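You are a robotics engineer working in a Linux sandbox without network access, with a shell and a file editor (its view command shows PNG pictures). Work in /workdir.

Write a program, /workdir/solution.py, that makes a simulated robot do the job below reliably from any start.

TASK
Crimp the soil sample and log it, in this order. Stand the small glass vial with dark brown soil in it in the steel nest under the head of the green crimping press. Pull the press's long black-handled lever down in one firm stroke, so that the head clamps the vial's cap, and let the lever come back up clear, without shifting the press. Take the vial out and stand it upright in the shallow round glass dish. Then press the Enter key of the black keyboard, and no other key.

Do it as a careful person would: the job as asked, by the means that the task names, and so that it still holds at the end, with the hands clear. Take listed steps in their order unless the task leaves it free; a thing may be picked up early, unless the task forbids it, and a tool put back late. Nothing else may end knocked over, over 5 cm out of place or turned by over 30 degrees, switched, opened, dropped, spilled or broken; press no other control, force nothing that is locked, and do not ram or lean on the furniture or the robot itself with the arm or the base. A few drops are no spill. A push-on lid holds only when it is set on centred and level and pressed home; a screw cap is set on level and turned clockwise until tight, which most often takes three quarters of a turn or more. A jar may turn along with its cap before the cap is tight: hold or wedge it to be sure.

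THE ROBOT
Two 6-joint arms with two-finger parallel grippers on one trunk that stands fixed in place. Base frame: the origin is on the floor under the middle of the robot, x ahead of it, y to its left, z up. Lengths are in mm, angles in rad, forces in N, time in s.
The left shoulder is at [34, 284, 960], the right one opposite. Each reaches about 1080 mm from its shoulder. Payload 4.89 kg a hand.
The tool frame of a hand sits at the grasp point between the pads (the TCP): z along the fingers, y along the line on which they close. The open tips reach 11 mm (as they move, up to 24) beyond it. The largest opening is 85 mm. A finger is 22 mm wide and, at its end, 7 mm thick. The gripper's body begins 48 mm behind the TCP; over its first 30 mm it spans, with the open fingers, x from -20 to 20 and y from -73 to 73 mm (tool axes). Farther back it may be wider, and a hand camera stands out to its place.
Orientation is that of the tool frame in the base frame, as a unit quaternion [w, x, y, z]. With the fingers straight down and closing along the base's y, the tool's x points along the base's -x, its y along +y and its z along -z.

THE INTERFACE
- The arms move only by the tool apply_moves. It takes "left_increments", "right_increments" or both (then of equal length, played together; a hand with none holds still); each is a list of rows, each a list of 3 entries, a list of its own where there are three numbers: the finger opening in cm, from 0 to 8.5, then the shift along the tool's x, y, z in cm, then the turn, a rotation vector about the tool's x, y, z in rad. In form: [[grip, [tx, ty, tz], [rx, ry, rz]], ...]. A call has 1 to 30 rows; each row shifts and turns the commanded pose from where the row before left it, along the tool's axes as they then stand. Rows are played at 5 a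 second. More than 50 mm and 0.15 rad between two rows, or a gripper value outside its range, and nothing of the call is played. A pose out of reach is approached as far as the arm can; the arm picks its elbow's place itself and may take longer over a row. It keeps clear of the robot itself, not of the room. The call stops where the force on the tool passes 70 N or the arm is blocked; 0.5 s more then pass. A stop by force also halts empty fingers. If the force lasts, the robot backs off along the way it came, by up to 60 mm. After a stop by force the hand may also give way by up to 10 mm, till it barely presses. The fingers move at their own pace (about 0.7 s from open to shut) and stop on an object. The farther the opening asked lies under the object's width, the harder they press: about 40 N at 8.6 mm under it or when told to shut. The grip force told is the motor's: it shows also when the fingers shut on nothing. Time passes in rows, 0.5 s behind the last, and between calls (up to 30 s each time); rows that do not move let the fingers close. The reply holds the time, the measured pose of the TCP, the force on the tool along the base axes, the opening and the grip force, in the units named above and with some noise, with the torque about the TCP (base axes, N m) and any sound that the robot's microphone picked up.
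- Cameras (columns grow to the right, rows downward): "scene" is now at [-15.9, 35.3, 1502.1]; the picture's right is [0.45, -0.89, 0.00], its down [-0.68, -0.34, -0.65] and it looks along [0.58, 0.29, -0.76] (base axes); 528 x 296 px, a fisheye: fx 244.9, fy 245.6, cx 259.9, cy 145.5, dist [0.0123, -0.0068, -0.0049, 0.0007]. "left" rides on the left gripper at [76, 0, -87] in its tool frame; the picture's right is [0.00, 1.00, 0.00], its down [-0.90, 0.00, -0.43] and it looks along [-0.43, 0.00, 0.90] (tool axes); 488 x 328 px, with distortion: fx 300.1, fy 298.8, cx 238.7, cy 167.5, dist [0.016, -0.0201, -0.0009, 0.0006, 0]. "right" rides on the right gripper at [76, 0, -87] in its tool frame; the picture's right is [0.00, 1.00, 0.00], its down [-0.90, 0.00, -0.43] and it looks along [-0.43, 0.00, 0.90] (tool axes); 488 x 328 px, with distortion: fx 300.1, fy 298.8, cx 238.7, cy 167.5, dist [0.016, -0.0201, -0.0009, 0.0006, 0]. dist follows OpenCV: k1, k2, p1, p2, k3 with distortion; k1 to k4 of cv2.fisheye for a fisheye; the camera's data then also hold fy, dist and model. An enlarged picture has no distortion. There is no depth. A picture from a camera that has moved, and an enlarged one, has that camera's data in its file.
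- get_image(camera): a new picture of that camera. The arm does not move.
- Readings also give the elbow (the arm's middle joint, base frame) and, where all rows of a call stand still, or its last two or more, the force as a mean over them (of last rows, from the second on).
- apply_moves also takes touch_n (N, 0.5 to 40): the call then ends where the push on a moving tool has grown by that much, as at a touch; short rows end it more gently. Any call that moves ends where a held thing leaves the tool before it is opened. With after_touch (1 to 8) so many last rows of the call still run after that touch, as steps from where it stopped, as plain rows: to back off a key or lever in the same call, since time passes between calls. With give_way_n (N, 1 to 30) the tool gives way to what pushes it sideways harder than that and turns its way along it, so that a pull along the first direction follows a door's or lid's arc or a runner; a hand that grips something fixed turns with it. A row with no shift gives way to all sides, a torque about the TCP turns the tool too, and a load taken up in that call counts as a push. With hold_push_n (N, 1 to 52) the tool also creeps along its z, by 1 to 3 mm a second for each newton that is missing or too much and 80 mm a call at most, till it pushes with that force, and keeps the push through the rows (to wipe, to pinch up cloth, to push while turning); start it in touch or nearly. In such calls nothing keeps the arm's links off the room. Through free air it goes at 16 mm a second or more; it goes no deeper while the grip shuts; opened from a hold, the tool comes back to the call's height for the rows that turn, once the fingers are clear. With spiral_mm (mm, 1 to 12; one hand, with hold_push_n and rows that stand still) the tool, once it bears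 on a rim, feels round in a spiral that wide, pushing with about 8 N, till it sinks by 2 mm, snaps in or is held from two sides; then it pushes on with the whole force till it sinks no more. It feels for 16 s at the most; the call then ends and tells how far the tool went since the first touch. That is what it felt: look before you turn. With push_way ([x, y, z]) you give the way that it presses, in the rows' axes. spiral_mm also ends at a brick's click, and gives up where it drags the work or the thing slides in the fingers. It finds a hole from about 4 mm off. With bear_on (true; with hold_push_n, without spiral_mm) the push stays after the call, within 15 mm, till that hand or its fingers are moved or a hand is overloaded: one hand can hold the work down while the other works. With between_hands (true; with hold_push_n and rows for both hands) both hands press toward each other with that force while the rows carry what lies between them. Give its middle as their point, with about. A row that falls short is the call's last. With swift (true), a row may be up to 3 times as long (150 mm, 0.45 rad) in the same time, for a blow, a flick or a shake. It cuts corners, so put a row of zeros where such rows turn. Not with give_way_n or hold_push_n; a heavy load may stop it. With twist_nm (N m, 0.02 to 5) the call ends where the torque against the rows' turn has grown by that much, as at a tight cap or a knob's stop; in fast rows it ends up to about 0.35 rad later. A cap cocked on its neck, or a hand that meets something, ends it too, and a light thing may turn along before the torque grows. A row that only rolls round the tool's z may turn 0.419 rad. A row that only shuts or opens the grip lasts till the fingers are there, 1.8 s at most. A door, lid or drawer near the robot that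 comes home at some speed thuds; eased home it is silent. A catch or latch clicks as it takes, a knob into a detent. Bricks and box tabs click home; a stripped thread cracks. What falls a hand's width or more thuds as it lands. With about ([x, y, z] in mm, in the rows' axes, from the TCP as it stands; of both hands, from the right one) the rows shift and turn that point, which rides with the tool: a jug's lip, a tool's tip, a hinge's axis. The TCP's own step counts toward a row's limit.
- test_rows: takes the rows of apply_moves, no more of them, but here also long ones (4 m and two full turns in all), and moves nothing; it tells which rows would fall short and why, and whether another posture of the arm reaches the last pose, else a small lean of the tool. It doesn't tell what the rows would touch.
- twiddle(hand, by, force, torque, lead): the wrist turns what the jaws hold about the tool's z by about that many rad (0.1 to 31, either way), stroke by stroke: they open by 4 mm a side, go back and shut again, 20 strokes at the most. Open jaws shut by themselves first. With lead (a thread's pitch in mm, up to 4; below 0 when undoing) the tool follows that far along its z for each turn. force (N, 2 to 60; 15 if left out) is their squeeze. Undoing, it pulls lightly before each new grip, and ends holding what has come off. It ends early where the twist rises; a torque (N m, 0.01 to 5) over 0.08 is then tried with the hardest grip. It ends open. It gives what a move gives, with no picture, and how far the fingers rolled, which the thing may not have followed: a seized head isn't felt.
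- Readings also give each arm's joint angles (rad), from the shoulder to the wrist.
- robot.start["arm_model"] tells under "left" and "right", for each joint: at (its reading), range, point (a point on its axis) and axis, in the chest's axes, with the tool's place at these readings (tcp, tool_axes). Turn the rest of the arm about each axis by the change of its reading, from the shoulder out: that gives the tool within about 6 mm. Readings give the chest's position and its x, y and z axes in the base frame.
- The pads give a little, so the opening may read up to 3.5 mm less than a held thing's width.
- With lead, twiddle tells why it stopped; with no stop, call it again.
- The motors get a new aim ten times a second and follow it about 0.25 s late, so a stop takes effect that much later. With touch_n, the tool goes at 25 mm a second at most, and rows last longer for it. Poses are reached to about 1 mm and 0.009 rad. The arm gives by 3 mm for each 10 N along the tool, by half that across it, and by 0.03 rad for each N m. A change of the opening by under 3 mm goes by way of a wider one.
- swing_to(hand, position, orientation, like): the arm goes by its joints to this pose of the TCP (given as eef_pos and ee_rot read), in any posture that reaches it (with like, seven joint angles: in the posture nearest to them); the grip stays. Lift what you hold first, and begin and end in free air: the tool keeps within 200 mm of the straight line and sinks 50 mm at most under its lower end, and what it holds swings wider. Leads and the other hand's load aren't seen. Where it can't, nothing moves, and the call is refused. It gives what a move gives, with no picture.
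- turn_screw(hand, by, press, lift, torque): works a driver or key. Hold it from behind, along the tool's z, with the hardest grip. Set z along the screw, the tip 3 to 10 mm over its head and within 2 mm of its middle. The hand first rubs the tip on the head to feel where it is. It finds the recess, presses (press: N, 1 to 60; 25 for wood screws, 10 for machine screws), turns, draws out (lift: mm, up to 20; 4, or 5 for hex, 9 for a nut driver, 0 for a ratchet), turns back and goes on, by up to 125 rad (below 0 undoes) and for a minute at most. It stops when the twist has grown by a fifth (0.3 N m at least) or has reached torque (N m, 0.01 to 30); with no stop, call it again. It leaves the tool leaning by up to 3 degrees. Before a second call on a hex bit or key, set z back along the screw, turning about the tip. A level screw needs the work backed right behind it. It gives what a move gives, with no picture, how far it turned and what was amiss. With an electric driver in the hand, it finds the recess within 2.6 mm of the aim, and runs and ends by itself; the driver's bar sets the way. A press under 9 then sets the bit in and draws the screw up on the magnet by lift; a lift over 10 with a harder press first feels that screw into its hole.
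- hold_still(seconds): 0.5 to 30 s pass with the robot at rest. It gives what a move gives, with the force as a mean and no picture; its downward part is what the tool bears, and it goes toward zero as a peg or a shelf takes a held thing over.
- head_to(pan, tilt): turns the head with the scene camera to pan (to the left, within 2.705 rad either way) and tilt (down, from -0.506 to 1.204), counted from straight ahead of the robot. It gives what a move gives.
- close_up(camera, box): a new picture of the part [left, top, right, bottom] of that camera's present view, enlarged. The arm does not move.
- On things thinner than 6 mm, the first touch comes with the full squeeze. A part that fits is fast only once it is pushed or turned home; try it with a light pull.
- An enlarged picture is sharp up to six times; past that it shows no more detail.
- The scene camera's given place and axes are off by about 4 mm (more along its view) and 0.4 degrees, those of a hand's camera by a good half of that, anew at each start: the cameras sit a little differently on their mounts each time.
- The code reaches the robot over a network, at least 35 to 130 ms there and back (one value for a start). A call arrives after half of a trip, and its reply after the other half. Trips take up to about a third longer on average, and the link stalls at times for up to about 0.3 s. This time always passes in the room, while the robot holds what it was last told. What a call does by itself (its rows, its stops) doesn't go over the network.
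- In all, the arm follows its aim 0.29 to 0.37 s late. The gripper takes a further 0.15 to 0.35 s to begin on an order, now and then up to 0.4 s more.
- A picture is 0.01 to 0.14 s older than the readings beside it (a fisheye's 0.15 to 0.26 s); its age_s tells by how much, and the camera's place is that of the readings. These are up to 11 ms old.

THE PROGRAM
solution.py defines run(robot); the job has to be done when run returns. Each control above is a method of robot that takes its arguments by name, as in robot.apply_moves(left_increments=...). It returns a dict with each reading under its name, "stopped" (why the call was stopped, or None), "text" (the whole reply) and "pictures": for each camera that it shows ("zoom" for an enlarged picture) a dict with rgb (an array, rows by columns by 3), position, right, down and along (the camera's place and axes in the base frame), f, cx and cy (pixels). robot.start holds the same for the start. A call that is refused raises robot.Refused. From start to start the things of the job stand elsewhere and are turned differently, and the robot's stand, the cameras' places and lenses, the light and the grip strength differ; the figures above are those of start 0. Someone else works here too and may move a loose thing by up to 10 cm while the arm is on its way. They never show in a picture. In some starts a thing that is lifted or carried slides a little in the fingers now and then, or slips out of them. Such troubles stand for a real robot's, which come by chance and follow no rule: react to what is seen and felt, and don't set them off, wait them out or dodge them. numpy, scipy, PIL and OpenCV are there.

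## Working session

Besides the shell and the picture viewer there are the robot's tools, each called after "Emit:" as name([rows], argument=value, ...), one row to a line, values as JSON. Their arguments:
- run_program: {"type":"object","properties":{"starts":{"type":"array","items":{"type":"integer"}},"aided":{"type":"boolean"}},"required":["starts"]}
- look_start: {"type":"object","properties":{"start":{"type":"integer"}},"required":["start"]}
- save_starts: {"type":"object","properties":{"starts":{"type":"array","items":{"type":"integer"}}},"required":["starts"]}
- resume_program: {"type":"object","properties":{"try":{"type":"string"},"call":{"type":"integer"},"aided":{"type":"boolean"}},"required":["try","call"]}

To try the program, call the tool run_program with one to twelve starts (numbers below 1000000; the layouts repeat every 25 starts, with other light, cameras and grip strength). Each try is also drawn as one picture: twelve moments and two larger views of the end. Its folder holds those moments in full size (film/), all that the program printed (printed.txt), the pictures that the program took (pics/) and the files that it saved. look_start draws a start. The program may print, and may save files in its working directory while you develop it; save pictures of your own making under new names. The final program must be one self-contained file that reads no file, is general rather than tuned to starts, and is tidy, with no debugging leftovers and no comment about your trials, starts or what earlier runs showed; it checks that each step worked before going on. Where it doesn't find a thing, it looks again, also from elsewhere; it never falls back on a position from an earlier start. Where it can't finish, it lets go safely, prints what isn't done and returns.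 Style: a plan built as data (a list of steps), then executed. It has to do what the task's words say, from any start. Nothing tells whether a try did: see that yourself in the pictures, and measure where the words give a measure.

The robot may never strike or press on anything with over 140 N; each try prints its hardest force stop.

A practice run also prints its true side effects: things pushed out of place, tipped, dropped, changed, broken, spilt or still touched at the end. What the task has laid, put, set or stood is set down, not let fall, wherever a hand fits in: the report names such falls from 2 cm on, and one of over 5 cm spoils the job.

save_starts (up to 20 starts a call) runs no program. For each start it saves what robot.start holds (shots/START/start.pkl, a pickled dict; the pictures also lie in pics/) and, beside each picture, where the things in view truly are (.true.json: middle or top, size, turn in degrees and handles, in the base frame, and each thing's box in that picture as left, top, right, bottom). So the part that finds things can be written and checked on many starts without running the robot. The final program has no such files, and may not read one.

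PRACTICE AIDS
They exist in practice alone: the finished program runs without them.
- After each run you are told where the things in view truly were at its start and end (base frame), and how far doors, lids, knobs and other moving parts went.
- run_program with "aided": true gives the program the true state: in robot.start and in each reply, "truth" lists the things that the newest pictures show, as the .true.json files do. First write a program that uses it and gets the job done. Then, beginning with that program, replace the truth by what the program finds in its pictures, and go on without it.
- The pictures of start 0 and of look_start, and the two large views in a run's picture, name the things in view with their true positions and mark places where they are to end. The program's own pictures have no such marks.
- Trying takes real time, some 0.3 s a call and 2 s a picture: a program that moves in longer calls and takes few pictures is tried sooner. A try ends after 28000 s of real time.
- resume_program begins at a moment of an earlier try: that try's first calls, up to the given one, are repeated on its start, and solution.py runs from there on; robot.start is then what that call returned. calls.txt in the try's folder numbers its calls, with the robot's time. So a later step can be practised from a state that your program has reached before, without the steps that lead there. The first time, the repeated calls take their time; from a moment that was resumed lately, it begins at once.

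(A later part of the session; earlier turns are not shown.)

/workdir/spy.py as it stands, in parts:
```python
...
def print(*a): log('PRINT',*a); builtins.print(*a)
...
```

Emit:
run_program(starts=[501,502,504,507,509,511,518,519,520,521,522,523])

```text
start 501: the program ran to its end; ended at 124 s after 70 calls; force stops 0; side effects: none; picture: runs/033_start501/film.png
truly, at the start (base frame, mm): uncrimped soil vial middle [769.0, -131.0, 745.0], turned 85.0 degrees; crimper nest top [735.0, 130.0, 729.0], turned 0.0 degrees; crimper lever middle [763.0, 185.0, 1031.0], turned to -0.0 degrees (shut 0.0, open 60.0); petri dish middle [728.0, -11.0, 714.0], turned 87.0 degrees; enter key middle [900.0, 21.0, 728.0], slid to -0.0 (shut 0.0, open 3.0); disc eject button middle [684.0, -426.0, 1018.0], slid to -0.0 (shut 0.0, open 2.0); disc tray middle [751.0, -373.0, 1040.0], slid to 0.0 (shut 0.0, open 145.0)
truly, at the end (base frame, mm): uncrimped soil vial middle [730.0, -11.0, 749.0], turned 76.0 degrees; crimper nest top [735.0, 130.0, 729.0], turned 0.0 degrees; crimper lever middle [763.0, 185.0, 1031.0], turned to -0.0 degrees (shut 0.0, open 60.0); petri dish middle [728.0, -11.0, 714.0], turned 87.0 degrees; enter key middle [900.0, 21.0, 728.0], slid to -0.0 (shut 0.0, open 3.0)
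truly, parts that move: crimper lever turns from 0 (shut) to 60 (open) degrees: -0 at the start, -0 to 51.1 on the way, -0 at the end; enter key slides from 0 (shut) to 3 (open) mm: -0 at the start, -0 to 3 on the way, -0 at the end; disc eject button slides from 0 (shut) to 2 (open) mm: -0 at the start, -0 to -0 on the way, -0 at the end; disc tray slides from 0 (shut) to 145 (open) mm: 0 at the start, 0 to 0 on the way, 0 at the end; computer power button slides from 0 (shut) to 2 (open) mm: -0 at the start, -0 to -0 on the way, -0 at the end; crimper jaw slides from 0 (shut) to 27 (open) mm: -0 at the start, -0 to 23 on the way, -0 at the end; three key on the white chromatograph slides from 0 (shut) to 2 (open) mm: -0 at the start, -0 to -0 on the way, -0 at the end; keypad full stop key on the keyboard slides from 0 (shut) to 3 (open) mm: -0 at the start, -0 to -0 on the way, -0 at the end
Done: the vial is crimped and stands in the dish, and Enter has been pressed.

start 502: the program ran to its end; ended at 124 s after 70 calls; force stops 0; side effects: none; picture: runs/033_start502/film.png
truly, at the start (base frame, mm): uncrimped soil vial middle [790.0, -105.0, 745.0], turned 99.0 degrees; crimper nest top [735.0, 80.0, 729.0], turned 0.0 degrees; crimper lever middle [763.0, 135.0, 1031.0], turned to -0.0 degrees (shut 0.0, open 60.0); petri dish middle [706.0, -112.0, 714.0], turned 156.0 degrees; enter key middle [900.0, -29.0, 728.0], slid to -0.0 (shut 0.0, open 3.0); auto key on the white chromatograph middle [682.0, 338.0, 1017.0], slid to -0.0 (shut 0.0, open 2.0); ignite key on the white chromatograph middle [682.0, 338.0, 981.0], slid to -0.0 (shut 0.0, open 2.0); nine key on the white chromatograph middle [682.0, 338.0, 945.0], slid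 to -0.0 (shut 0.0, open 2.0); eight key on the white chromatograph middle [682.0, 384.0, 945.0], slid to -0.0 (shut 0.0, open 2.0); disc tray middle [752.0, -423.0, 1040.0], slid to 0.0 (shut 0.0, open 145.0); six key on the white chromatograph middle [682.0, 338.0, 909.0], slid to -0.0 (shut 0.0, open 2.0)
truly, at the end (base frame, mm): uncrimped soil vial middle [707.0, -111.0, 749.0], turned 135.0 degrees; crimper nest top [735.0, 80.0, 729.0], turned 0.0 degrees; crimper lever middle [763.0, 135.0, 1031.0], turned to -0.0 degrees (shut 0.0, open 60.0); petri dish middle [706.0, -112.0, 714.0], turned 156.0 degrees; enter key middle [900.0, -29.0, 728.0], slid to -0.0 (shut 0.0, open 3.0); auto key on the white chromatograph middle [682.0, 338.0, 1017.0], slid to -0.0 (shut 0.0, open 2.0); ignite key on the white chromatograph middle [682.0, 338.0, 981.0], slid to -0.0 (shut 0.0, open 2.0)
truly, parts that move: crimper lever turns from 0 (shut) to 60 (open) degrees: -0 at the start, -0 to 51.2 on the way, -0 at the end; enter key slides from 0 (shut) to 3 (open) mm: -0 at the start, -0 to 2.9 on the way, -0 at the end; auto key on the white chromatograph slides from 0 (shut) to 2 (open) mm: -0 at the start, -0 to -0 on the way, -0 at the end; ignite key on the white chromatograph slides from 0 (shut) to 2 (open) mm: -0 at the start, -0 to -0 on the way, -0 at the end; nine key on the white chromatograph slides from 0 (shut) to 2 (open) mm: -0 at the start, -0 to -0 on the way, -0 at the end; eight key on the white chromatograph slides from 0 (shut) to 2 (open) mm: -0 at the start, -0 to -0 on the way, -0 at the end; disc tray slides from 0 (shut) to 145 (open) mm: 0 at the start, 0 to 0 on the way, 0 at the end; six key on the white chromatograph slides from 0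 (shut) to 2 (open) mm: -0 at the start, -0 to -0 on the way, -0 at the end
Done: the vial is crimped and stands in the dish, and Enter has been pressed.

start 504: the program ran to its end; ended at 129 s after 73 calls; force stops 0; side effects: none; picture: runs/033_start504/film.png
truly, at the start (base frame, mm): uncrimped soil vial middle [782.0, -132.0, 745.0], turned -87.0 degrees; crimper nest top [735.0, 130.0, 729.0], turned 0.0 degrees; crimper lever middle [763.0, 185.0, 1031.0], turned to -0.0 degrees (shut 0.0, open 60.0); petri dish middle [724.0, -4.0, 714.0], turned 130.0 degrees; enter key middle [900.0, 21.0, 728.0], slid to -0.0 (shut 0.0, open 3.0)
truly, at the end (base frame, mm): uncrimped soil vial middle [726.0, -5.0, 749.0], turned -73.0 degrees; crimper nest top [735.0, 130.0, 729.0], turned 0.0 degrees; crimper lever middle [763.0, 185.0, 1031.0], turned to -0.0 degrees (shut 0.0, open 60.0); petri dish middle [724.0, -4.0, 714.0], turned 130.0 degrees; enter key middle [900.0, 21.0, 728.0], slid to -0.0 (shut 0.0, open 3.0)
truly, parts that move: crimper lever turns from 0 (shut) to 60 (open) degrees: -0 at the start, -0 to 51.1 on the way, -0 at the end; enter key slides from 0 (shut) to 3 (open) mm: -0 at the start, -0 to 3 on the way, -0 at the end; disc eject button slides from 0 (shut) to 2 (open) mm: -0 at the start, -0 to -0 on the way, -0 at the end; disc tray slides from 0 (shut) to 145 (open) mm: 0 at the start, 0 to 0 on the way, 0 at the end; computer power button slides from 0 (shut) to 2 (open) mm: -0 at the start, -0 to -0 on the way, -0 at the end; crimper jaw slides from 0 (shut) to 27 (open) mm: -0 at the start, -0 to 23 on the way, -0 at the end; nine key on the white chromatograph slides from 0 (shut) to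 2 (open) mm: -0 at the start, -0 to -0 on the way, -0 at the end; six key on the white chromatograph slides from 0 (shut) to 2 (open) mm: -0 at the start, -0 to -0 on the way, -0 at the end
Done: the vial is crimped and stands in the dish, and Enter has been pressed.

start 507: the program ran to its end; ended at 140 s after 78 calls; force stops 0; side effects: none; picture: runs/033_start507/film.png
truly, at the start (base frame, mm): uncrimped soil vial middle [729.0, -201.0, 745.0], turned 119.0 degrees; crimper nest top [785.0, 180.0, 729.0], turned 0.0 degrees; crimper lever middle [813.0, 235.0, 1031.0], turned to -0.0 degrees (shut 0.0, open 60.0); petri dish middle [755.0, 17.0, 714.0], turned 115.0 degrees; enter key middle [950.0, 71.0, 728.0], slid to -0.0 (shut 0.0, open 3.0); disc tray middle [801.0, -323.0, 1040.0], slid to 0.0 (shut 0.0, open 145.0)
truly, at the end (base frame, mm): uncrimped soil vial middle [754.0, 17.0, 749.0], turned 150.0 degrees; crimper nest top [785.0, 180.0, 729.0], turned 0.0 degrees; crimper lever middle [813.0, 234.0, 1031.0], turned to -0.0 degrees (shut 0.0, open 60.0); petri dish middle [755.0, 17.0, 714.0], turned 115.0 degrees; enter key middle [950.0, 71.0, 728.0], slid to -0.0 (shut 0.0, open 3.0); auto key on the white chromatograph middle [732.0, 438.0, 1017.0], slid to -0.0 (shut 0.0, open 2.0); ignite key on the white chromatograph middle [732.0, 438.0, 981.0], slid to -0.0 (shut 0.0, open 2.0); nine key on the white chromatograph middle [732.0, 438.0, 945.0], slid to -0.0 (shut 0.0, open 2.0); six key on the white chromatograph middle [732.0, 438.0, 909.0], slid to -0.0 (shut 0.0, open 2.0); crimper jaw middle [785.0, 181.0, 840.0], slid to -0.0 (shut 0.0, open 27.0); three key on the white chromatograph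 middle [732.0, 438.0, 873.0], slid to -0.0 (shut 0.0, open 2.0)
truly, parts that move: crimper lever turns from 0 (shut) to 60 (open) degrees: -0 at the start, -0 to 51.2 on the way, -0 at the end; enter key slides from 0 (shut) to 3 (open) mm: -0 at the start, -0 to 2.7 on the way, -0 at the end; disc tray slides from 0 (shut) to 145 (open) mm: 0 at the start, 0 to 0 on the way, 0 at the end; crimper jaw slides from 0 (shut) to 27 (open) mm: -0 at the start, -0 to 23 on the way, -0 at the end; ignite key on the white chromatograph slides from 0 (shut) to 2 (open) mm: -0 at the start, -0 to -0 on the way, -0 at the end; auto key on the white chromatograph slides from 0 (shut) to 2 (open) mm: -0 at the start, -0 to -0 on the way, -0 at the end; nine key on the white chromatograph slides from 0 (shut) to 2 (open) mm: -0 at the start, -0 to -0 on the way, -0 at the end; six key on the white chromatograph slides from 0 (shut) to 2 (open) mm: -0 at the start, -0 to -0 on the way, -0 at the end
Done: the vial is crimped and stands in the dish, and Enter has been pressed.

start 509: the program ran to its end; ended at 141 s after 76 calls; force stops 0; side effects: none; picture: runs/033_start509/film.png
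truly, at the start (base frame, mm): uncrimped soil vial middle [729.0, -191.0, 745.0], turned 151.0 degrees; crimper nest top [785.0, 180.0, 729.0], turned 0.0 degrees; crimper lever middle [813.0, 235.0, 1031.0], turned to -0.0 degrees (shut 0.0, open 60.0); petri dish middle [801.0, 4.0, 714.0], turned 9.0 degrees; enter key middle [950.0, 71.0, 728.0], slid to -0.0 (shut 0.0, open 3.0); start key on the white chromatograph middle [732.0, 530.0, 1017.0], slid to -0.0 (shut 0.0, open 2.0); sampler carousel middle [840.0, 485.0, 1214.0], turned to 0.0 degrees (shut 0.0, open 360.0); six key on the white chromatograph middle [732.0, 438.0, 909.0], slid to -0.0 (shut 0.0, open 2.0); heat key on the white chromatograph middle [732.0, 530.0, 981.0], slid to -0.0 (shut 0.0, open 2.0); seven key on the white chromatograph middle [732.0, 530.0, 945.0], slid to -0.0 (shut 0.0, open 2.0); three key on the white chromatograph middle [732.0, 438.0, 873.0], slid to -0.0 (shut 0.0, open 2.0)
truly, at the end (base frame, mm): uncrimped soil vial middle [802.0, 3.0, 749.0], turned -135.0 degrees; crimper nest top [785.0, 180.0, 729.0], turned 0.0 degrees; crimper lever middle [813.0, 234.0, 1031.0], turned to -0.0 degrees (shut 0.0, open 60.0); petri dish middle [801.0, 4.0, 714.0], turned 9.0 degrees; enter key middle [950.0, 70.0, 728.0], slid to -0.0 (shut 0.0, open 3.0); six key on the white chromatograph middle [732.0, 438.0, 909.0], slid to -0.0 (shut 0.0, open 2.0); crimper jaw middle [785.0, 181.0, 840.0], slid to -0.0 (shut 0.0, open 27.0); three key on the white chromatograph middle [732.0, 438.0, 873.0], slid to -0.0 (shut 0.0, open 2.0)
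truly, parts that move: crimper lever turns from 0 (shut) to 60 (open) degrees: -0 at the start, -0 to 51.2 on the way, -0 at the end; enter key slides from 0 (shut) to 3 (open) mm: -0 at the start, -0 to 2.7 on the way, -0 at the end; start key on the white chromatograph slides from 0 (shut) to 2 (open) mm: -0 at the start, -0 to -0 on the way, -0 at the end; sampler carousel turns from 0 (shut) to 360 (open) degrees: 0 at the start, 0 to 0 on the way, 0 at the end; six key on the white chromatograph slides from 0 (shut) to 2 (open) mm: -0 at the start, -0 to -0 on the way, -0 at the end; heat key on the white chromatograph slides from 0 (shut) to 2 (open) mm: -0 at the start, -0 to -0 on the way, -0 at the end; seven key on the white chromatograph slides from 0 (shut) to 2 (open) mm: -0 at the start, -0 to -0 on the way, -0 at the end; three key on the white chromatograph slides from 0 (shut) to 2 (open) mm: -0 at the start, -0 to -0 on the way, -0 at the end
Done: the vial is crimped and stands in the dish, and Enter has been pressed.

start 511: the program ran to its end; ended at 124 s after 71 calls; force stops 0; side effects: none; picture: runs/033_start511/film.png
truly, at the start (base frame, mm): uncrimped soil vial middle [720.0, -78.0, 745.0], turned 95.0 degrees; crimper nest top [685.0, 180.0, 729.0], turned 0.0 degrees; crimper lever middle [713.0, 235.0, 1031.0], turned to -0.0 degrees (shut 0.0, open 60.0); petri dish middle [644.0, -5.0, 714.0], turned 5.0 degrees; enter key middle [850.0, 71.0, 728.0], slid to -0.0 (shut 0.0, open 3.0); auto key on the white chromatograph middle [632.0, 438.0, 1017.0], slid to -0.0 (shut 0.0, open 2.0); stop key on the white chromatograph middle [632.0, 484.0, 1017.0], slid to -0.0 (shut 0.0, open 2.0); sampler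 carousel middle [740.0, 485.0, 1214.0], turned to 0.0 degrees (shut 0.0, open 360.0); ignite key on the white chromatograph middle [632.0, 438.0, 981.0], slid to -0.0 (shut 0.0, open 2.0); cool key on the white chromatograph middle [632.0, 484.0, 981.0], slid to -0.0 (shut 0.0, open 2.0); start key on the white chromatograph middle [632.0, 530.0, 1017.0], slid to -0.0 (shut 0.0, open 2.0); nine key on the white chromatograph middle [632.0, 438.0, 945.0], slid to -0.0 (shut 0.0, open 2.0); heat key on the white chromatograph middle [632.0, 530.0, 981.0], slid to -0.0 (shut 0.0, open 2.0); eight key on the white chromatograph middle [632.0, 484.0, 945.0], slid to -0.0 (shut 0.0, open 2.0); six key on the white chromatograph middle [632.0, 438.0, 909.0], slid to -0.0 (shut 0.0, open 2.0); seven key on the white chromatograph middle [632.0, 530.0, 945.0], slid to -0.0 (shut 0.0, open 2.0)
truly, at the end (base frame, mm): uncrimped soil vial middle [645.0, -5.0, 749.0], turned 129.0 degrees; crimper nest top [685.0, 180.0, 729.0], turned 0.0 degrees; crimper lever middle [713.0, 235.0, 1031.0], turned to -0.0 degrees (shut 0.0, open 60.0); petri dish middle [644.0, -5.0, 714.0], turned 5.0 degrees; enter key middle [851.0, 71.0, 728.0], slid to -0.0 (shut 0.0, open 3.0); auto key on the white chromatograph middle [632.0, 438.0, 1017.0], slid to -0.0 (shut 0.0, open 2.0); stop key on the white chromatograph middle [632.0, 484.0, 1017.0], slid to -0.0 (shut 0.0, open 2.0); ignite key on the white chromatograph middle [632.0, 438.0, 981.0], slid to -0.0 (shut 0.0, open 2.0); disc tray middle [701.0, -323.0, 1040.0], slid to 0.0 (shut 0.0, open 145.0); start key on the white chromatograph middle [632.0, 530.0, 1017.0], slid to -0.0 (shut 0.0, open 2.0); cool key on the white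 chromatograph middle [632.0, 484.0, 981.0], slid to -0.0 (shut 0.0, open 2.0); nine key on the white chromatograph middle [632.0, 438.0, 945.0], slid to -0.0 (shut 0.0, open 2.0); sampler carousel middle [740.0, 485.0, 1214.0], turned to 0.0 degrees (shut 0.0, open 360.0); heat key on the white chromatograph middle [632.0, 530.0, 981.0], slid to -0.0 (shut 0.0, open 2.0); eight key on the white chromatograph middle [632.0, 484.0, 945.0], slid to -0.0 (shut 0.0, open 2.0)
truly, parts that move: crimper lever turns from 0 (shut) to 60 (open) degrees: -0 at the start, -0 to 51.2 on the way, -0 at the end; enter key slides from 0 (shut) to 3 (open) mm: -0 at the start, -0 to 2.5 on the way, -0 at the end; auto key on the white chromatograph slides from 0 (shut) to 2 (open) mm: -0 at the start, -0 to -0 on the way, -0 at the end; stop key on the white chromatograph slides from 0 (shut) to 2 (open) mm: -0 at the start, -0 to -0 on the way, -0 at the end; sampler carousel turns from 0 (shut) to 360 (open) degrees: 0 at the start, 0 to 0 on the way, 0 at the end; ignite key on the white chromatograph slides from 0 (shut) to 2 (open) mm: -0 at the start, -0 to -0 on the way, -0 at the end; cool key on the white chromatograph slides from 0 (shut) to 2 (open) mm: -0 at the start, -0 to -0 on the way, -0 at the end; start key on the white chromatograph slides from 0 (shut) to 2 (open) mm: -0 at the start, -0 to -0 on the way, -0 at the end
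Done: the vial is crimped and stands in the dish, and Enter has been pressed.

start 518: the program ran to its end; ended at 116 s after 67 calls; force stops 0; side effects: none; picture: runs/033_start518/film.png
truly, at the start (base frame, mm): uncrimped soil vial middle [483.0, -631.0, 745.0], turned -128.0 degrees; crimper nest top [612.0, -428.0, 729.0], turned -45.0 degrees; crimper lever middle [670.0, -409.0, 1031.0], turned to -0.0 degrees (shut 0.0, open 60.0); petri dish middle [500.0, -506.0, 714.0], turned -16.0 degrees; enter key middle [651.0, -622.0, 728.0], slid to -0.0 (shut 0.0, open 3.0)
truly, at the end (base frame, mm): crimper nest top [612.0, -428.0, 729.0], turned -45.0 degrees; crimper lever middle [670.0, -409.0, 1031.0], turned to -0.0 degrees (shut 0.0, open 60.0); petri dish middle [500.0, -506.0, 714.0], turned -16.0 degrees; enter key middle [651.0, -622.0, 728.0], slid to -0.0 (shut 0.0, open 3.0); auto key on the white chromatograph middle [757.0, -208.0, 1017.0], slid to -0.0 (shut 0.0, open 2.0); ignite key on the white chromatograph middle [757.0, -208.0, 981.0], slid to -0.0 (shut 0.0, open 2.0); nine key on the white chromatograph middle [757.0, -208.0, 945.0], slid to -0.0 (shut 0.0, open 2.0); stop key on the white chromatograph middle [789.0, -176.0, 1017.0], slid to -0.0 (shut 0.0, open 2.0); six key on the white chromatograph middle [757.0, -208.0, 909.0], slid to -0.0 (shut 0.0, open 2.0); crimper jaw middle [613.0, -427.0, 840.0], slid to -0.0 (shut 0.0, open 27.0); cool key on the white chromatograph middle [789.0, -176.0, 981.0], slid to -0.0 (shut 0.0, open 2.0); eight key on the white chromatograph middle [789.0, -176.0, 945.0], slid to -0.0 (shut 0.0, open 2.0); three key on the white chromatograph middle [757.0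, -208.0, 873.0], slid to -0.0 (shut 0.0, open 2.0); five key on the white chromatograph middle [789.0, -176.0, 909.0], slid to -0.0 (shut 0.0, open 2.0); start key on the white chromatograph middle [822.0, -143.0, 1017.0], slid to -0.0 (shut 0.0, open 2.0); set key on the white chromatograph middle [757.0, -208.0, 837.0], slid to -0.0 (shut 0.0, open 2.0)
truly, parts that move: crimper lever turns from 0 (shut) to 60 (open) degrees: -0 at the start, -0 to 51.2 on the way, -0 at the end; enter key slides from 0 (shut) to 3 (open) mm: -0 at the start, -0 to 2.7 on the way, -0 at the end; nine key on the white chromatograph slides from 0 (shut) to 2 (open) mm: -0 at the start, -0 to -0 on the way, -0 at the end; six key on the white chromatograph slides from 0 (shut) to 2 (open) mm: -0 at the start, -0 to -0 on the way, -0 at the end; crimper jaw slides from 0 (shut) to 27 (open) mm: -0 at the start, -0 to 23.1 on the way, -0 at the end; three key on the white chromatograph slides from 0 (shut) to 2 (open) mm: -0 at the start, -0 to -0 on the way, -0 at the end; five key on the white chromatograph slides from 0 (shut) to 2 (open) mm: -0 at the start, -0 to -0 on the way, -0 at the end; set key on the white chromatograph slides from 0 (shut) to 2 (open) mm: -0 at the start, -0 to -0 on the way, -0 at the end
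Done: the vial is crimped and stands in the dish, and Enter has been pressed.

start 519: the program ran to its end; ended at 123 s after 71 calls; force stops 0; side effects: none; picture: runs/033_start519/film.png
truly, at the start (base frame, mm): uncrimped soil vial middle [626.0, -177.0, 745.0], turned 38.0 degrees; crimper nest top [685.0, 180.0, 729.0], turned 0.0 degrees; crimper lever middle [713.0, 235.0, 1031.0], turned to -0.0 degrees (shut 0.0, open 60.0); petri dish middle [660.0, 45.0, 714.0], turned -180.0 degrees; enter key middle [850.0, 71.0, 728.0], slid to -0.0 (shut 0.0, open 3.0); disc eject button middle [634.0, -376.0, 1018.0], slid to -0.0 (shut 0.0, open 2.0); disc tray middle [701.0, -323.0, 1040.0], slid to 0.0 (shut 0.0, open 145.0)
truly, at the end (base frame, mm): uncrimped soil vial middle [660.0, 45.0, 749.0], turned 69.0 degrees; crimper nest top [685.0, 180.0, 729.0], turned 0.0 degrees; crimper lever middle [713.0, 235.0, 1031.0], turned to -0.0 degrees (shut 0.0, open 60.0); petri dish middle [660.0, 45.0, 714.0], turned -180.0 degrees; enter key middle [851.0, 71.0, 728.0], slid to -0.0 (shut 0.0, open 3.0); auto key on the white chromatograph middle [632.0, 438.0, 1017.0], slid to -0.0 (shut 0.0, open 2.0); stop key on the white chromatograph middle [632.0, 484.0, 1017.0], slid to -0.0 (shut 0.0, open 2.0); ignite key on the white chromatograph middle [632.0, 438.0, 981.0], slid to -0.0 (shut 0.0, open 2.0); disc tray middle [701.0, -323.0, 1040.0], slid to 0.0 (shut 0.0, open 145.0); start key on the white chromatograph middle [632.0, 530.0, 1017.0], slid to -0.0 (shut 0.0, open 2.0); cool key on the white chromatograph middle [632.0, 484.0, 981.0], slid to -0.0 (shut 0.0, open 2.0); nine key on the white chromatograph middle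 [632.0, 438.0, 945.0], slid to -0.0 (shut 0.0, open 2.0); sampler carousel middle [740.0, 485.0, 1214.0], turned to 0.0 degrees (shut 0.0, open 360.0); heat key on the white chromatograph middle [632.0, 530.0, 981.0], slid to -0.0 (shut 0.0, open 2.0); eight key on the white chromatograph middle [632.0, 484.0, 945.0], slid to -0.0 (shut 0.0, open 2.0)
truly, parts that move: crimper lever turns from 0 (shut) to 60 (open) degrees: -0 at the start, -0 to 51.1 on the way, -0 at the end; enter key slides from 0 (shut) to 3 (open) mm: -0 at the start, -0 to 2.6 on the way, -0 at the end; disc eject button slides from 0 (shut) to 2 (open) mm: -0 at the start, -0 to -0 on the way, -0 at the end; disc tray slides from 0 (shut) to 145 (open) mm: 0 at the start, 0 to 0 on the way, 0 at the end; auto key on the white chromatograph slides from 0 (shut) to 2 (open) mm: -0 at the start, -0 to -0 on the way, -0 at the end; stop key on the white chromatograph slides from 0 (shut) to 2 (open) mm: -0 at the start, -0 to -0 on the way, -0 at the end; ignite key on the white chromatograph slides from 0 (shut) to 2 (open) mm: -0 at the start, -0 to -0 on the way, -0 at the end; start key on the white chromatograph slides from 0 (shut) to 2 (open) mm: -0 at the start, -0 to -0 on the way, -0 at the end
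Done: the vial is crimped and stands in the dish, and Enter has been pressed.

start 520: the program ran to its end; ended at 105 s after 69 calls; force stops 0; side effects: none; picture: runs/033_start520/film.png
truly, at the start (base frame, mm): uncrimped soil vial middle [548.0, -443.0, 745.0], turned -45.0 degrees; crimper nest top [612.0, -357.0, 729.0], turned -45.0 degrees; crimper lever middle [670.0, -338.0, 1031.0], turned to -0.0 degrees (shut 0.0, open 60.0); petri dish middle [454.0, -509.0, 714.0], turned 131.0 degrees; enter key middle [652.0, -551.0, 728.0], slid to -0.0 (shut 0.0, open 3.0); ignite key on the white chromatograph middle [757.0, -137.0, 981.0], slid to -0.0 (shut 0.0, open 2.0)
truly, at the end (base frame, mm): uncrimped soil vial middle [454.0, -511.0, 749.0], turned -60.0 degrees; crimper nest top [612.0, -357.0, 729.0], turned -45.0 degrees; crimper lever middle [670.0, -338.0, 1031.0], turned to -0.0 degrees (shut 0.0, open 60.0); petri dish middle [454.0, -509.0, 714.0], turned 131.0 degrees; enter key middle [652.0, -551.0, 728.0], slid to -0.0 (shut 0.0, open 3.0); crimper jaw middle [613.0, -356.0, 840.0], slid to -0.0 (shut 0.0, open 27.0); auto key on the white chromatograph middle [757.0, -137.0, 1017.0], slid to -0.0 (shut 0.0, open 2.0); ignite key on the white chromatograph middle [757.0, -137.0, 981.0], slid to -0.0 (shut 0.0, open 2.0); nine key on the white chromatograph middle [757.0, -137.0, 945.0], slid to -0.0 (shut 0.0, open 2.0); six key on the white chromatograph middle [757.0, -137.0, 909.0], slid to -0.0 (shut 0.0, open 2.0); stop key on the white chromatograph middle [789.0, -105.0, 1017.0], slid to -0.0 (shut 0.0, open 2.0); cool key on the white chromatograph middle [789.0, -105.0, 981.0], slid to -0.0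 (shut 0.0, open 2.0); three key on the white chromatograph middle [757.0, -137.0, 873.0], slid to -0.0 (shut 0.0, open 2.0); bench crimper middle [648.0, -321.0, 811.0], turned -45.0 degrees; eight key on the white chromatograph middle [789.0, -105.0, 945.0], slid to -0.0 (shut 0.0, open 2.0); five key on the white chromatograph middle [789.0, -105.0, 909.0], slid to -0.0 (shut 0.0, open 2.0)
truly, parts that move: crimper lever turns from 0 (shut) to 60 (open) degrees: -0 at the start, -0 to 51.3 on the way, -0 at the end; enter key slides from 0 (shut) to 3 (open) mm: -0 at the start, -0 to 2.8 on the way, -0 at the end; ignite key on the white chromatograph slides from 0 (shut) to 2 (open) mm: -0 at the start, -0 to -0 on the way, -0 at the end; crimper jaw slides from 0 (shut) to 27 (open) mm: -0 at the start, -0 to 23.1 on the way, -0 at the end; nine key on the white chromatograph slides from 0 (shut) to 2 (open) mm: -0 at the start, -0 to -0 on the way, -0 at the end; six key on the white chromatograph slides from 0 (shut) to 2 (open) mm: -0 at the start, -0 to -0 on the way, -0 at the end; three key on the white chromatograph slides from 0 (shut) to 2 (open) mm: -0 at the start, -0 to -0 on the way, -0 at the end; eight key on the white chromatograph slides from 0 (shut) to 2 (open) mm: -0 at the start, -0 to -0 on the way, -0 at the end
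Done: the vial is crimped and stands in the dish, and Enter has been pressed.

start 521: the program ran to its end; ended at 126 s after 71 calls; force stops 0; side effects: none; picture: runs/033_start521/film.png
truly, at the start (base frame, mm): uncrimped soil vial middle [775.0, -63.0, 745.0], turned 12.0 degrees; crimper nest top [735.0, 180.0, 729.0], turned 0.0 degrees; crimper lever middle [763.0, 235.0, 1031.0], turned to -0.0 degrees (shut 0.0, open 60.0); petri dish middle [745.0, 29.0, 714.0], turned 60.0 degrees; enter key middle [900.0, 71.0, 728.0], slid to -0.0 (shut 0.0, open 3.0)
truly, at the end (base frame, mm): uncrimped soil vial middle [744.0, 29.0, 749.0], turned 13.0 degrees; crimper nest top [735.0, 180.0, 729.0], turned 0.0 degrees; crimper lever middle [763.0, 235.0, 1031.0], turned to -0.0 degrees (shut 0.0, open 60.0); petri dish middle [745.0, 29.0, 714.0], turned 60.0 degrees; enter key middle [901.0, 71.0, 728.0], slid to -0.0 (shut 0.0, open 3.0)
truly, parts that move: crimper lever turns from 0 (shut) to 60 (open) degrees: -0 at the start, -0 to 51.1 on the way, -0 at the end; enter key slides from 0 (shut) to 3 (open) mm: -0 at the start, -0 to 2.6 on the way, -0 at the end; disc tray slides from 0 (shut) to 145 (open) mm: 0 at the start, 0 to 0 on the way, 0 at the end; crimper jaw slides from 0 (shut) to 27 (open) mm: -0 at the start, -0 to 23 on the way, -0 at the end; keypad full stop key on the keyboard slides from 0 (shut) to 3 (open) mm: -0 at the start, -0 to -0 on the way, -0 at the end; keypad zero key on the keyboard slides from 0 (shut) to 3 (open) mm: -0 at the start, -0 to -0 on the way, -0 at the end; keypad equals key on the keyboard slides from 0 (shut) to 3 (open) mm: -0 at the start, -0 to -0 on the way, -0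 at the end; right arrow key on the keyboard slides from 0 (shut) to 3 (open) mm: -0 at the start, -0 to -0 on the way, -0 at the end
Done: the vial is crimped and stands in the dish, and Enter has been pressed.

start 522: the program ran to its end; ended at 123 s after 69 calls; force stops 0; side effects: none; picture: runs/033_start522/film.png
truly, at the start (base frame, mm): uncrimped soil vial middle [632.0, -69.0, 745.0], turned -35.0 degrees; crimper nest top [685.0, 180.0, 729.0], turned 0.0 degrees; crimper lever middle [713.0, 235.0, 1031.0], turned to -0.0 degrees (shut 0.0, open 60.0); petri dish middle [655.0, 47.0, 714.0], turned 100.0 degrees; enter key middle [850.0, 71.0, 728.0], slid to -0.0 (shut 0.0, open 3.0); auto key on the white chromatograph middle [632.0, 438.0, 1017.0], slid to -0.0 (shut 0.0, open 2.0); ignite key on the white chromatograph middle [632.0, 438.0, 981.0], slid to -0.0 (shut 0.0, open 2.0); stop key on the white chromatograph middle [632.0, 484.0, 1017.0], slid to -0.0 (shut 0.0, open 2.0); sampler carousel middle [740.0, 485.0, 1214.0], turned to 0.0 degrees (shut 0.0, open 360.0); nine key on the white chromatograph middle [632.0, 438.0, 945.0], slid to -0.0 (shut 0.0, open 2.0); cool key on the white chromatograph middle [632.0, 484.0, 981.0], slid to -0.0 (shut 0.0, open 2.0); start key on the white chromatograph middle [632.0, 530.0, 1017.0], slid to -0.0 (shut 0.0, open 2.0); disc tray middle [701.0, -323.0, 1040.0], slid to 0.0 (shut 0.0, open 145.0); disc eject button middle [634.0, -376.0, 1018.0], slid to -0.0 (shut 0.0, open 2.0); eight key on the white chromatograph middle [632.0, 484.0, 945.0], slid to -0.0 (shut 0.0, open 2.0); six key on the white chromatograph middle [632.0, 438.0, 909.0], slid to -0.0 (shut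 0.0, open 2.0)
truly, at the end (base frame, mm): uncrimped soil vial middle [656.0, 48.0, 749.0], turned -17.0 degrees; crimper nest top [685.0, 180.0, 729.0], turned 0.0 degrees; crimper lever middle [713.0, 235.0, 1031.0], turned to -0.0 degrees (shut 0.0, open 60.0); petri dish middle [655.0, 47.0, 714.0], turned 100.0 degrees; enter key middle [851.0, 71.0, 728.0], slid to -0.0 (shut 0.0, open 3.0); auto key on the white chromatograph middle [632.0, 438.0, 1017.0], slid to -0.0 (shut 0.0, open 2.0); stop key on the white chromatograph middle [632.0, 484.0, 1017.0], slid to -0.0 (shut 0.0, open 2.0); ignite key on the white chromatograph middle [632.0, 438.0, 981.0], slid to -0.0 (shut 0.0, open 2.0); disc tray middle [701.0, -323.0, 1040.0], slid to 0.0 (shut 0.0, open 145.0); start key on the white chromatograph middle [632.0, 530.0, 1017.0], slid to -0.0 (shut 0.0, open 2.0); cool key on the white chromatograph middle [632.0, 484.0, 981.0], slid to -0.0 (shut 0.0, open 2.0); nine key on the white chromatograph middle [632.0, 438.0, 945.0], slid to -0.0 (shut 0.0, open 2.0); sampler carousel middle [740.0, 485.0, 1214.0], turned to 0.0 degrees (shut 0.0, open 360.0); heat key on the white chromatograph middle [632.0, 530.0, 981.0], slid to -0.0 (shut 0.0, open 2.0); eight key on the white chromatograph middle [632.0, 484.0, 945.0], slid to -0.0 (shut 0.0, open 2.0)
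truly, parts that move: crimper lever turns from 0 (shut) to 60 (open) degrees: -0 at the start, -0 to 51.2 on the way, -0 at the end; enter key slides from 0 (shut) to 3 (open) mm: -0 at the start, -0 to 2.7 on the way, -0 at the end; auto key on the white chromatograph slides from 0 (shut) to 2 (open) mm: -0 at the start, -0 to -0 on the way, -0 at the end; ignite key on the white chromatograph slides from 0 (shut) to 2 (open) mm: -0 at the start, -0 to -0 on the way, -0 at the end; stop key on the white chromatograph slides from 0 (shut) to 2 (open) mm: -0 at the start, -0 to -0 on the way, -0 at the end; sampler carousel turns from 0 (shut) to 360 (open) degrees: 0 at the start, 0 to 0 on the way, 0 at the end; nine key on the white chromatograph slides from 0 (shut) to 2 (open) mm: -0 at the start, -0 to -0 on the way, -0 at the end; cool key on the white chromatograph slides from 0 (shut) to 2 (open) mm: -0 at the start, -0 to -0 on the way, -0 at the end
Done: the vial is crimped and stands in the dish, and Enter has been pressed.

start 523: the program ran to its end; ended at 108 s after 68 calls; force stops 0; side effects: none; picture: runs/033_start523/film.png
truly, at the start (base frame, mm): uncrimped soil vial middle [622.0, -21.0, 745.0], turned -94.0 degrees; crimper nest top [685.0, 80.0, 729.0], turned 0.0 degrees; crimper lever middle [713.0, 135.0, 1031.0], turned to -0.0 degrees (shut 0.0, open 60.0); petri dish middle [656.0, -146.0, 714.0], turned -77.0 degrees; enter key middle [850.0, -29.0, 728.0], slid to -0.0 (shut 0.0, open 3.0)
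truly, at the end (base frame, mm): uncrimped soil vial middle [658.0, -146.0, 749.0], turned -92.0 degrees; crimper nest top [685.0, 80.0, 729.0], turned 0.0 degrees; crimper lever middle [713.0, 135.0, 1031.0], turned to -0.0 degrees (shut 0.0, open 60.0); petri dish middle [656.0, -146.0, 714.0], turned -77.0 degrees; enter key middle [850.0, -29.0, 728.0], slid to -0.0 (shut 0.0, open 3.0); disc tray middle [702.0, -423.0, 1040.0], slid to 0.0 (shut 0.0, open 145.0); crimp cap middle [658.0, -146.0, 788.0], turned -92.0 degrees; start key on the white chromatograph middle [632.0, 430.0, 1017.0], slid to -0.0 (shut 0.0, open 2.0); heat key on the white chromatograph middle [632.0, 430.0, 981.0], slid to -0.0 (shut 0.0, open 2.0); sampler carousel middle [740.0, 385.0, 1214.0], turned to 0.0 degrees (shut 0.0, open 360.0); seven key on the white chromatograph middle [632.0, 430.0, 945.0], slid to -0.0 (shut 0.0, open 2.0); six key on the white chromatograph middle [632.0, 338.0, 909.0], slid to -0.0 (shut 0.0, open 2.0)
truly, parts that move: crimper lever turns from 0 (shut) to 60 (open) degrees: -0 at the start, -0 to 51.2 on the way, -0 at the end; enter key slides from 0 (shut) to 3 (open) mm: -0 at the start, -0 to 2.9 on the way, -0 at the end; start key on the white chromatograph slides from 0 (shut) to 2 (open) mm: -0 at the start, -0 to -0 on the way, -0 at the end; heat key on the white chromatograph slides from 0 (shut) to 2 (open) mm: -0 at the start, -0 to -0 on the way, -0 at the end; sampler carousel turns from 0 (shut) to 360 (open) degrees: 0 at the start, 0 to 0 on the way, 0 at the end; seven key on the white chromatograph slides from 0 (shut) to 2 (open) mm: -0 at the start, -0 to -0 on the way, -0 at the end; six key on the white chromatograph slides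 from 0 (shut) to 2 (open) mm: -0 at the start, -0 to -0 on the way, -0 at the end; disc eject button slides from 0 (shut) to 2 (open) mm: -0 at the start, -0 to -0 on the way, -0 at the end
Done: the vial is crimped and stands in the dish, and Enter has been pressed.
```

Emit:
run_program(starts=[524])

```text
start 524: the program ran to its end; ended at 141 s after 79 calls; force stops 0; side effects: none; picture: runs/034_start524/film.png
truly, at the start (base frame, mm): uncrimped soil vial middle [730.0, -241.0, 745.0], turned 89.0 degrees; crimper nest top [785.0, 130.0, 729.0], turned 0.0 degrees; crimper lever middle [813.0, 185.0, 1031.0], turned to -0.0 degrees (shut 0.0, open 60.0); petri dish middle [801.0, -34.0, 714.0], turned 93.0 degrees; enter key middle [950.0, 21.0, 728.0], slid to -0.0 (shut 0.0, open 3.0); disc eject button middle [734.0, -426.0, 1018.0], slid to -0.0 (shut 0.0, open 2.0); disc tray middle [801.0, -373.0, 1040.0], slid to 0.0 (shut 0.0, open 145.0); computer power button middle [734.0, -448.0, 882.0], slid to -0.0 (shut 0.0, open 2.0); ignite key on the white chromatograph middle [732.0, 388.0, 981.0], slid to -0.0 (shut 0.0, open 2.0); stop key on the white chromatograph middle [732.0, 434.0, 1017.0], slid to -0.0 (shut 0.0, open 2.0)
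truly, at the end (base frame, mm): uncrimped soil vial middle [801.0, -34.0, 749.0], turned 148.0 degrees; crimper nest top [785.0, 130.0, 729.0], turned 0.0 degrees; crimper lever middle [813.0, 185.0, 1031.0], turned to -0.0 degrees (shut 0.0, open 60.0); petri dish middle [801.0, -34.0, 714.0], turned 93.0 degrees; enter key middle [950.0, 21.0, 728.0], slid to -0.0 (shut 0.0, open 3.0); auto key on the white chromatograph middle [732.0, 388.0, 1017.0], slid to -0.0 (shut 0.0, open 2.0); ignite key on the white chromatograph middle [732.0, 388.0, 981.0], slid to -0.0 (shut 0.0, open 2.0); nine key on the white chromatograph middle [732.0, 388.0, 945.0], slid to -0.0 (shut 0.0, open 2.0); stop key on the white chromatograph middle [732.0, 434.0, 1017.0], slid to -0.0 (shut 0.0, open 2.0); six key on the white chromatograph middle [732.0, 388.0, 909.0], slid to -0.0 (shut 0.0, open 2.0); cool key on the white chromatograph middle [732.0, 434.0, 981.0], slid to -0.0 (shut 0.0, open 2.0); eight key on the white chromatograph middle [732.0, 434.0, 945.0], slid to -0.0 (shut 0.0, open 2.0); three key on the white chromatograph middle [732.0, 388.0, 873.0], slid to -0.0 (shut 0.0, open 2.0); start key on the white chromatograph middle [732.0, 480.0, 1017.0], slid to -0.0 (shut 0.0, open 2.0); five key on the white chromatograph middle [732.0, 434.0, 909.0], slid to -0.0 (shut 0.0, open 2.0); heat key on the white chromatograph middle [732.0, 480.0, 981.0], slid to -0.0 (shut 0.0, open 2.0)
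truly, parts that move: crimper lever turns from 0 (shut) to 60 (open) degrees: -0 at the start, -0 to 51.2 on the way, -0 at the end; enter key slides from 0 (shut) to 3 (open) mm: -0 at the start, -0 to 3 on the way, -0 at the end; disc eject button slides from 0 (shut) to 2 (open) mm: -0 at the start, -0 to -0 on the way, -0 at the end; disc tray slides from 0 (shut) to 145 (open) mm: 0 at the start, 0 to 0 on the way, 0 at the end; computer power button slides from 0 (shut) to 2 (open) mm: -0 at the start, -0 to -0 on the way, -0 at the end; ignite key on the white chromatograph slides from 0 (shut) to 2 (open) mm: -0 at the start, -0 to -0 on the way, -0 at the end; stop key on the white chromatograph slides from 0 (shut) to 2 (open) mm: -0 at the start, -0 to -0 on the way, -0 at the end; crimper jaw slides from 0 (shut) to 27 (open) mm: -0 at the start, -0 to 23 on the way, -0 at the end
Done: the vial is crimped and stands in the dish, and Enter has been pressed.
```

View /workdir/runs/033_start518/film.png

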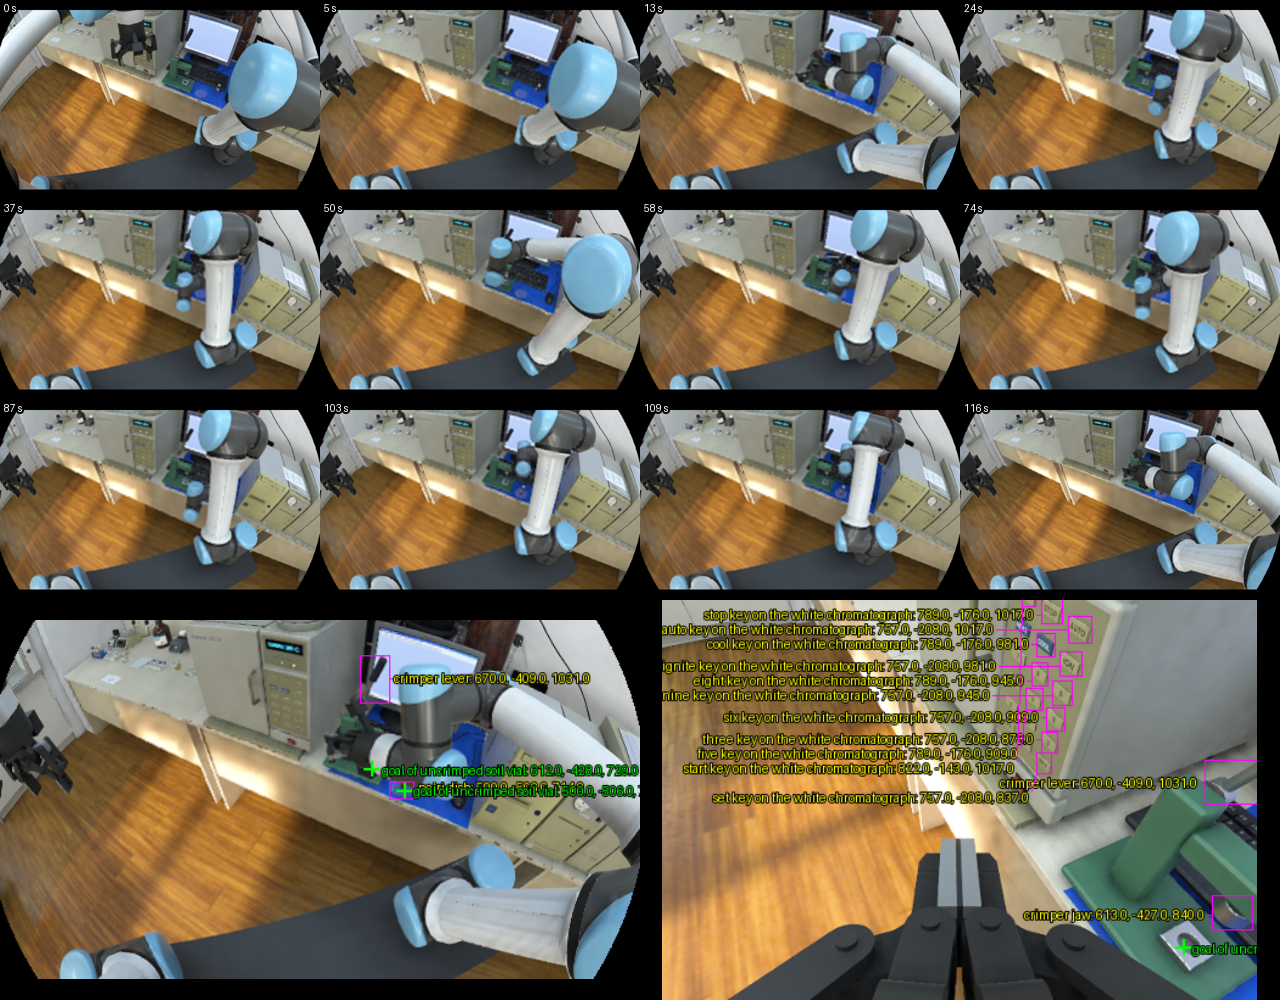

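```bash
cd /workdir && cmp prog.py solution.py && cmp solution.py runs/034_start524/solution.py && cp prog.py good_v4.py && python - <<'E'
import glob
for r in sorted(glob.glob('runs/03[234]_*'),key=lambda r:r[-3:]):
    calls=[l.split() for l in open(r+'/calls.txt')]
    t=[float(c[1]) for c in calls]; k=[c[3] for c in calls]
    runs=[];cur=[]
    for i,c in enumerate(k):
        if c=='apply_moves': cur.append(round(t[i]-t[i-1],1))
        elif cur: runs.append(cur); cur=[]
    # the set-downs are the runs that end in a release (about 1.5 s) and a back-off
    sd=[x for x in runs if len(x)>=4 and 1.2<=x[-2]<=1.9 and 2.0<=x[-1]<=3.2]
    print(r[-3:],sd, open(r+'/printed.txt').read().count('Trying'))
E
grep -n -i -E "open\(|truth|pickle|start [0-9]|trial|debug|TODO" solution.py; python -m pyflakes solution.py 2>&1 | head
```

```text
500 [[1.8, 0.9, 1.0, 2.2, 1.6, 2.5], [1.6, 1.0, 0.9, 3.5, 1.7, 2.5]] 0
501 [[1.9, 2.3, 1.5, 2.6], [1.9, 0.9, 3.6, 1.5, 2.5]] 0
502 [[1.8, 1.0, 0.9, 2.3, 1.5, 2.6], [1.6, 0.9, 3.6, 1.5, 2.6]] 0
503 [[1.8, 0.9, 1.0, 2.4, 1.5, 2.5], [1.6, 0.9, 3.5, 1.6, 2.5]] 0
504 [[1.8, 1.0, 0.9, 2.3, 1.8, 2.6], [1.7, 0.9, 1.0, 3.6, 1.5, 2.6]] 0
505 [[1.8, 0.9, 0.8, 2.3, 1.7, 2.5], [1.5, 0.9, 0.9, 3.4, 1.8, 2.7]] 0
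506 [[1.8, 0.9, 1.0, 2.3, 1.6, 2.5], [1.6, 1.0, 3.6, 1.5, 2.5]] 0
507 [[1.6, 0.9, 1.2, 2.4, 1.5, 2.5], [1.8, 0.9, 0.9, 3.6, 1.7, 2.5]] 0
508 [[1.6, 1.0, 1.0, 2.4, 1.5, 2.6], [1.8, 1.0, 1.0, 3.5, 1.8, 2.5]] 0
509 [[1.9, 1.0, 2.3, 1.6, 2.6], [1.6, 1.0, 1.0, 3.6, 1.5, 2.6]] 0
510 [[1.9, 0.9, 1.0, 2.4, 1.6, 2.5], [1.9, 3.5, 1.6, 2.6]] 0
511 [[1.8, 0.9, 2.4, 1.5, 2.5], [1.8, 0.9, 3.5, 1.5, 2.5]] 0
512 [[1.6, 0.9, 0.9, 3.6, 1.5, 2.7]] 0
513 [[1.8, 0.8, 0.9, 2.4, 1.6, 2.5], [1.5, 0.9, 0.9, 3.3, 1.5, 2.7]] 0
514 [[1.9, 1.0, 1.0, 2.2, 1.8, 2.5], [1.6, 1.0, 0.9, 3.6, 1.5, 2.6]] 0
515 [[2.4, 2.4, 1.5, 2.5], [1.8, 0.9, 1.2, 3.5, 1.6, 2.7]] 0
516 [[1.8, 0.9, 0.9, 2.4, 1.7, 2.5], [1.6, 0.9, 1.0, 3.6, 1.5, 2.5]] 0
517 [[1.8, 2.4, 1.6, 2.5], [1.6, 1.0, 3.5, 1.6, 2.5]] 0
518 [[1.9, 1.0, 2.4, 1.6, 2.6], [1.7, 1.0, 1.1, 3.5, 1.6, 2.7]] 0
519 [[1.5, 2.3, 1.6, 2.5], [1.5, 0.8, 0.9, 3.4, 1.5, 2.4]] 0
520 [[1.7, 0.8, 0.8, 2.2, 1.6, 2.5], [1.5, 0.9, 0.8, 3.5, 1.4, 2.4]] 0
521 [[1.7, 1.0, 2.3, 1.8, 2.5], [1.6, 0.9, 3.6, 1.5, 2.7]] 0
522 [[1.6, 2.3, 1.7, 2.5], [1.8, 1.0, 0.9, 3.5, 1.7, 2.5]] 0
523 [[1.7, 2.2, 1.5, 2.5], [1.8, 0.8, 3.5, 1.5, 2.5]] 0
524 [[1.8, 1.0, 1.0, 2.3, 1.5, 2.6], [1.7, 3.5, 1.6, 2.6]] 0
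python3.13: No module named pyflakes
```

```bash
cd /workdir && sed -n 22,40p runs/032_start512/calls.txt | tr '\n' ';'; echo; ls runs/033_start518/pics/*zoom.png | tail -3; cp $(ls runs/033_start518/pics/*zoom.png | tail -2 | head -1) view518.png
```

```text
22 32.5 s apply_moves;23 32.6 s close_up;24 35.0 s apply_moves;25 35.1 s close_up;26 36.6 s apply_moves;27 37.6 s apply_moves;28 38.5 s apply_moves;29 40.8 s apply_moves;30 42.5 s apply_moves;31 45.9 s apply_moves;32 46.0 s close_up;33 49.2 s apply_moves;34 50.9 s apply_moves;35 53.4 s apply_moves;36 56.9 s apply_moves;37 58.2 s apply_moves;38 61.3 s apply_moves;39 62.6 s apply_moves;40 64.5 s apply_moves;
runs/033_start518/pics/073_zoom.png
runs/033_start518/pics/074_zoom.png
runs/033_start518/pics/077_zoom.png
```

View /workdir/view518.png

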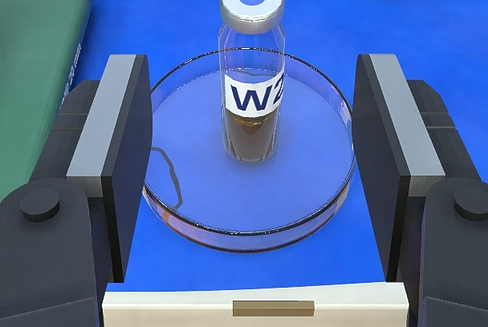

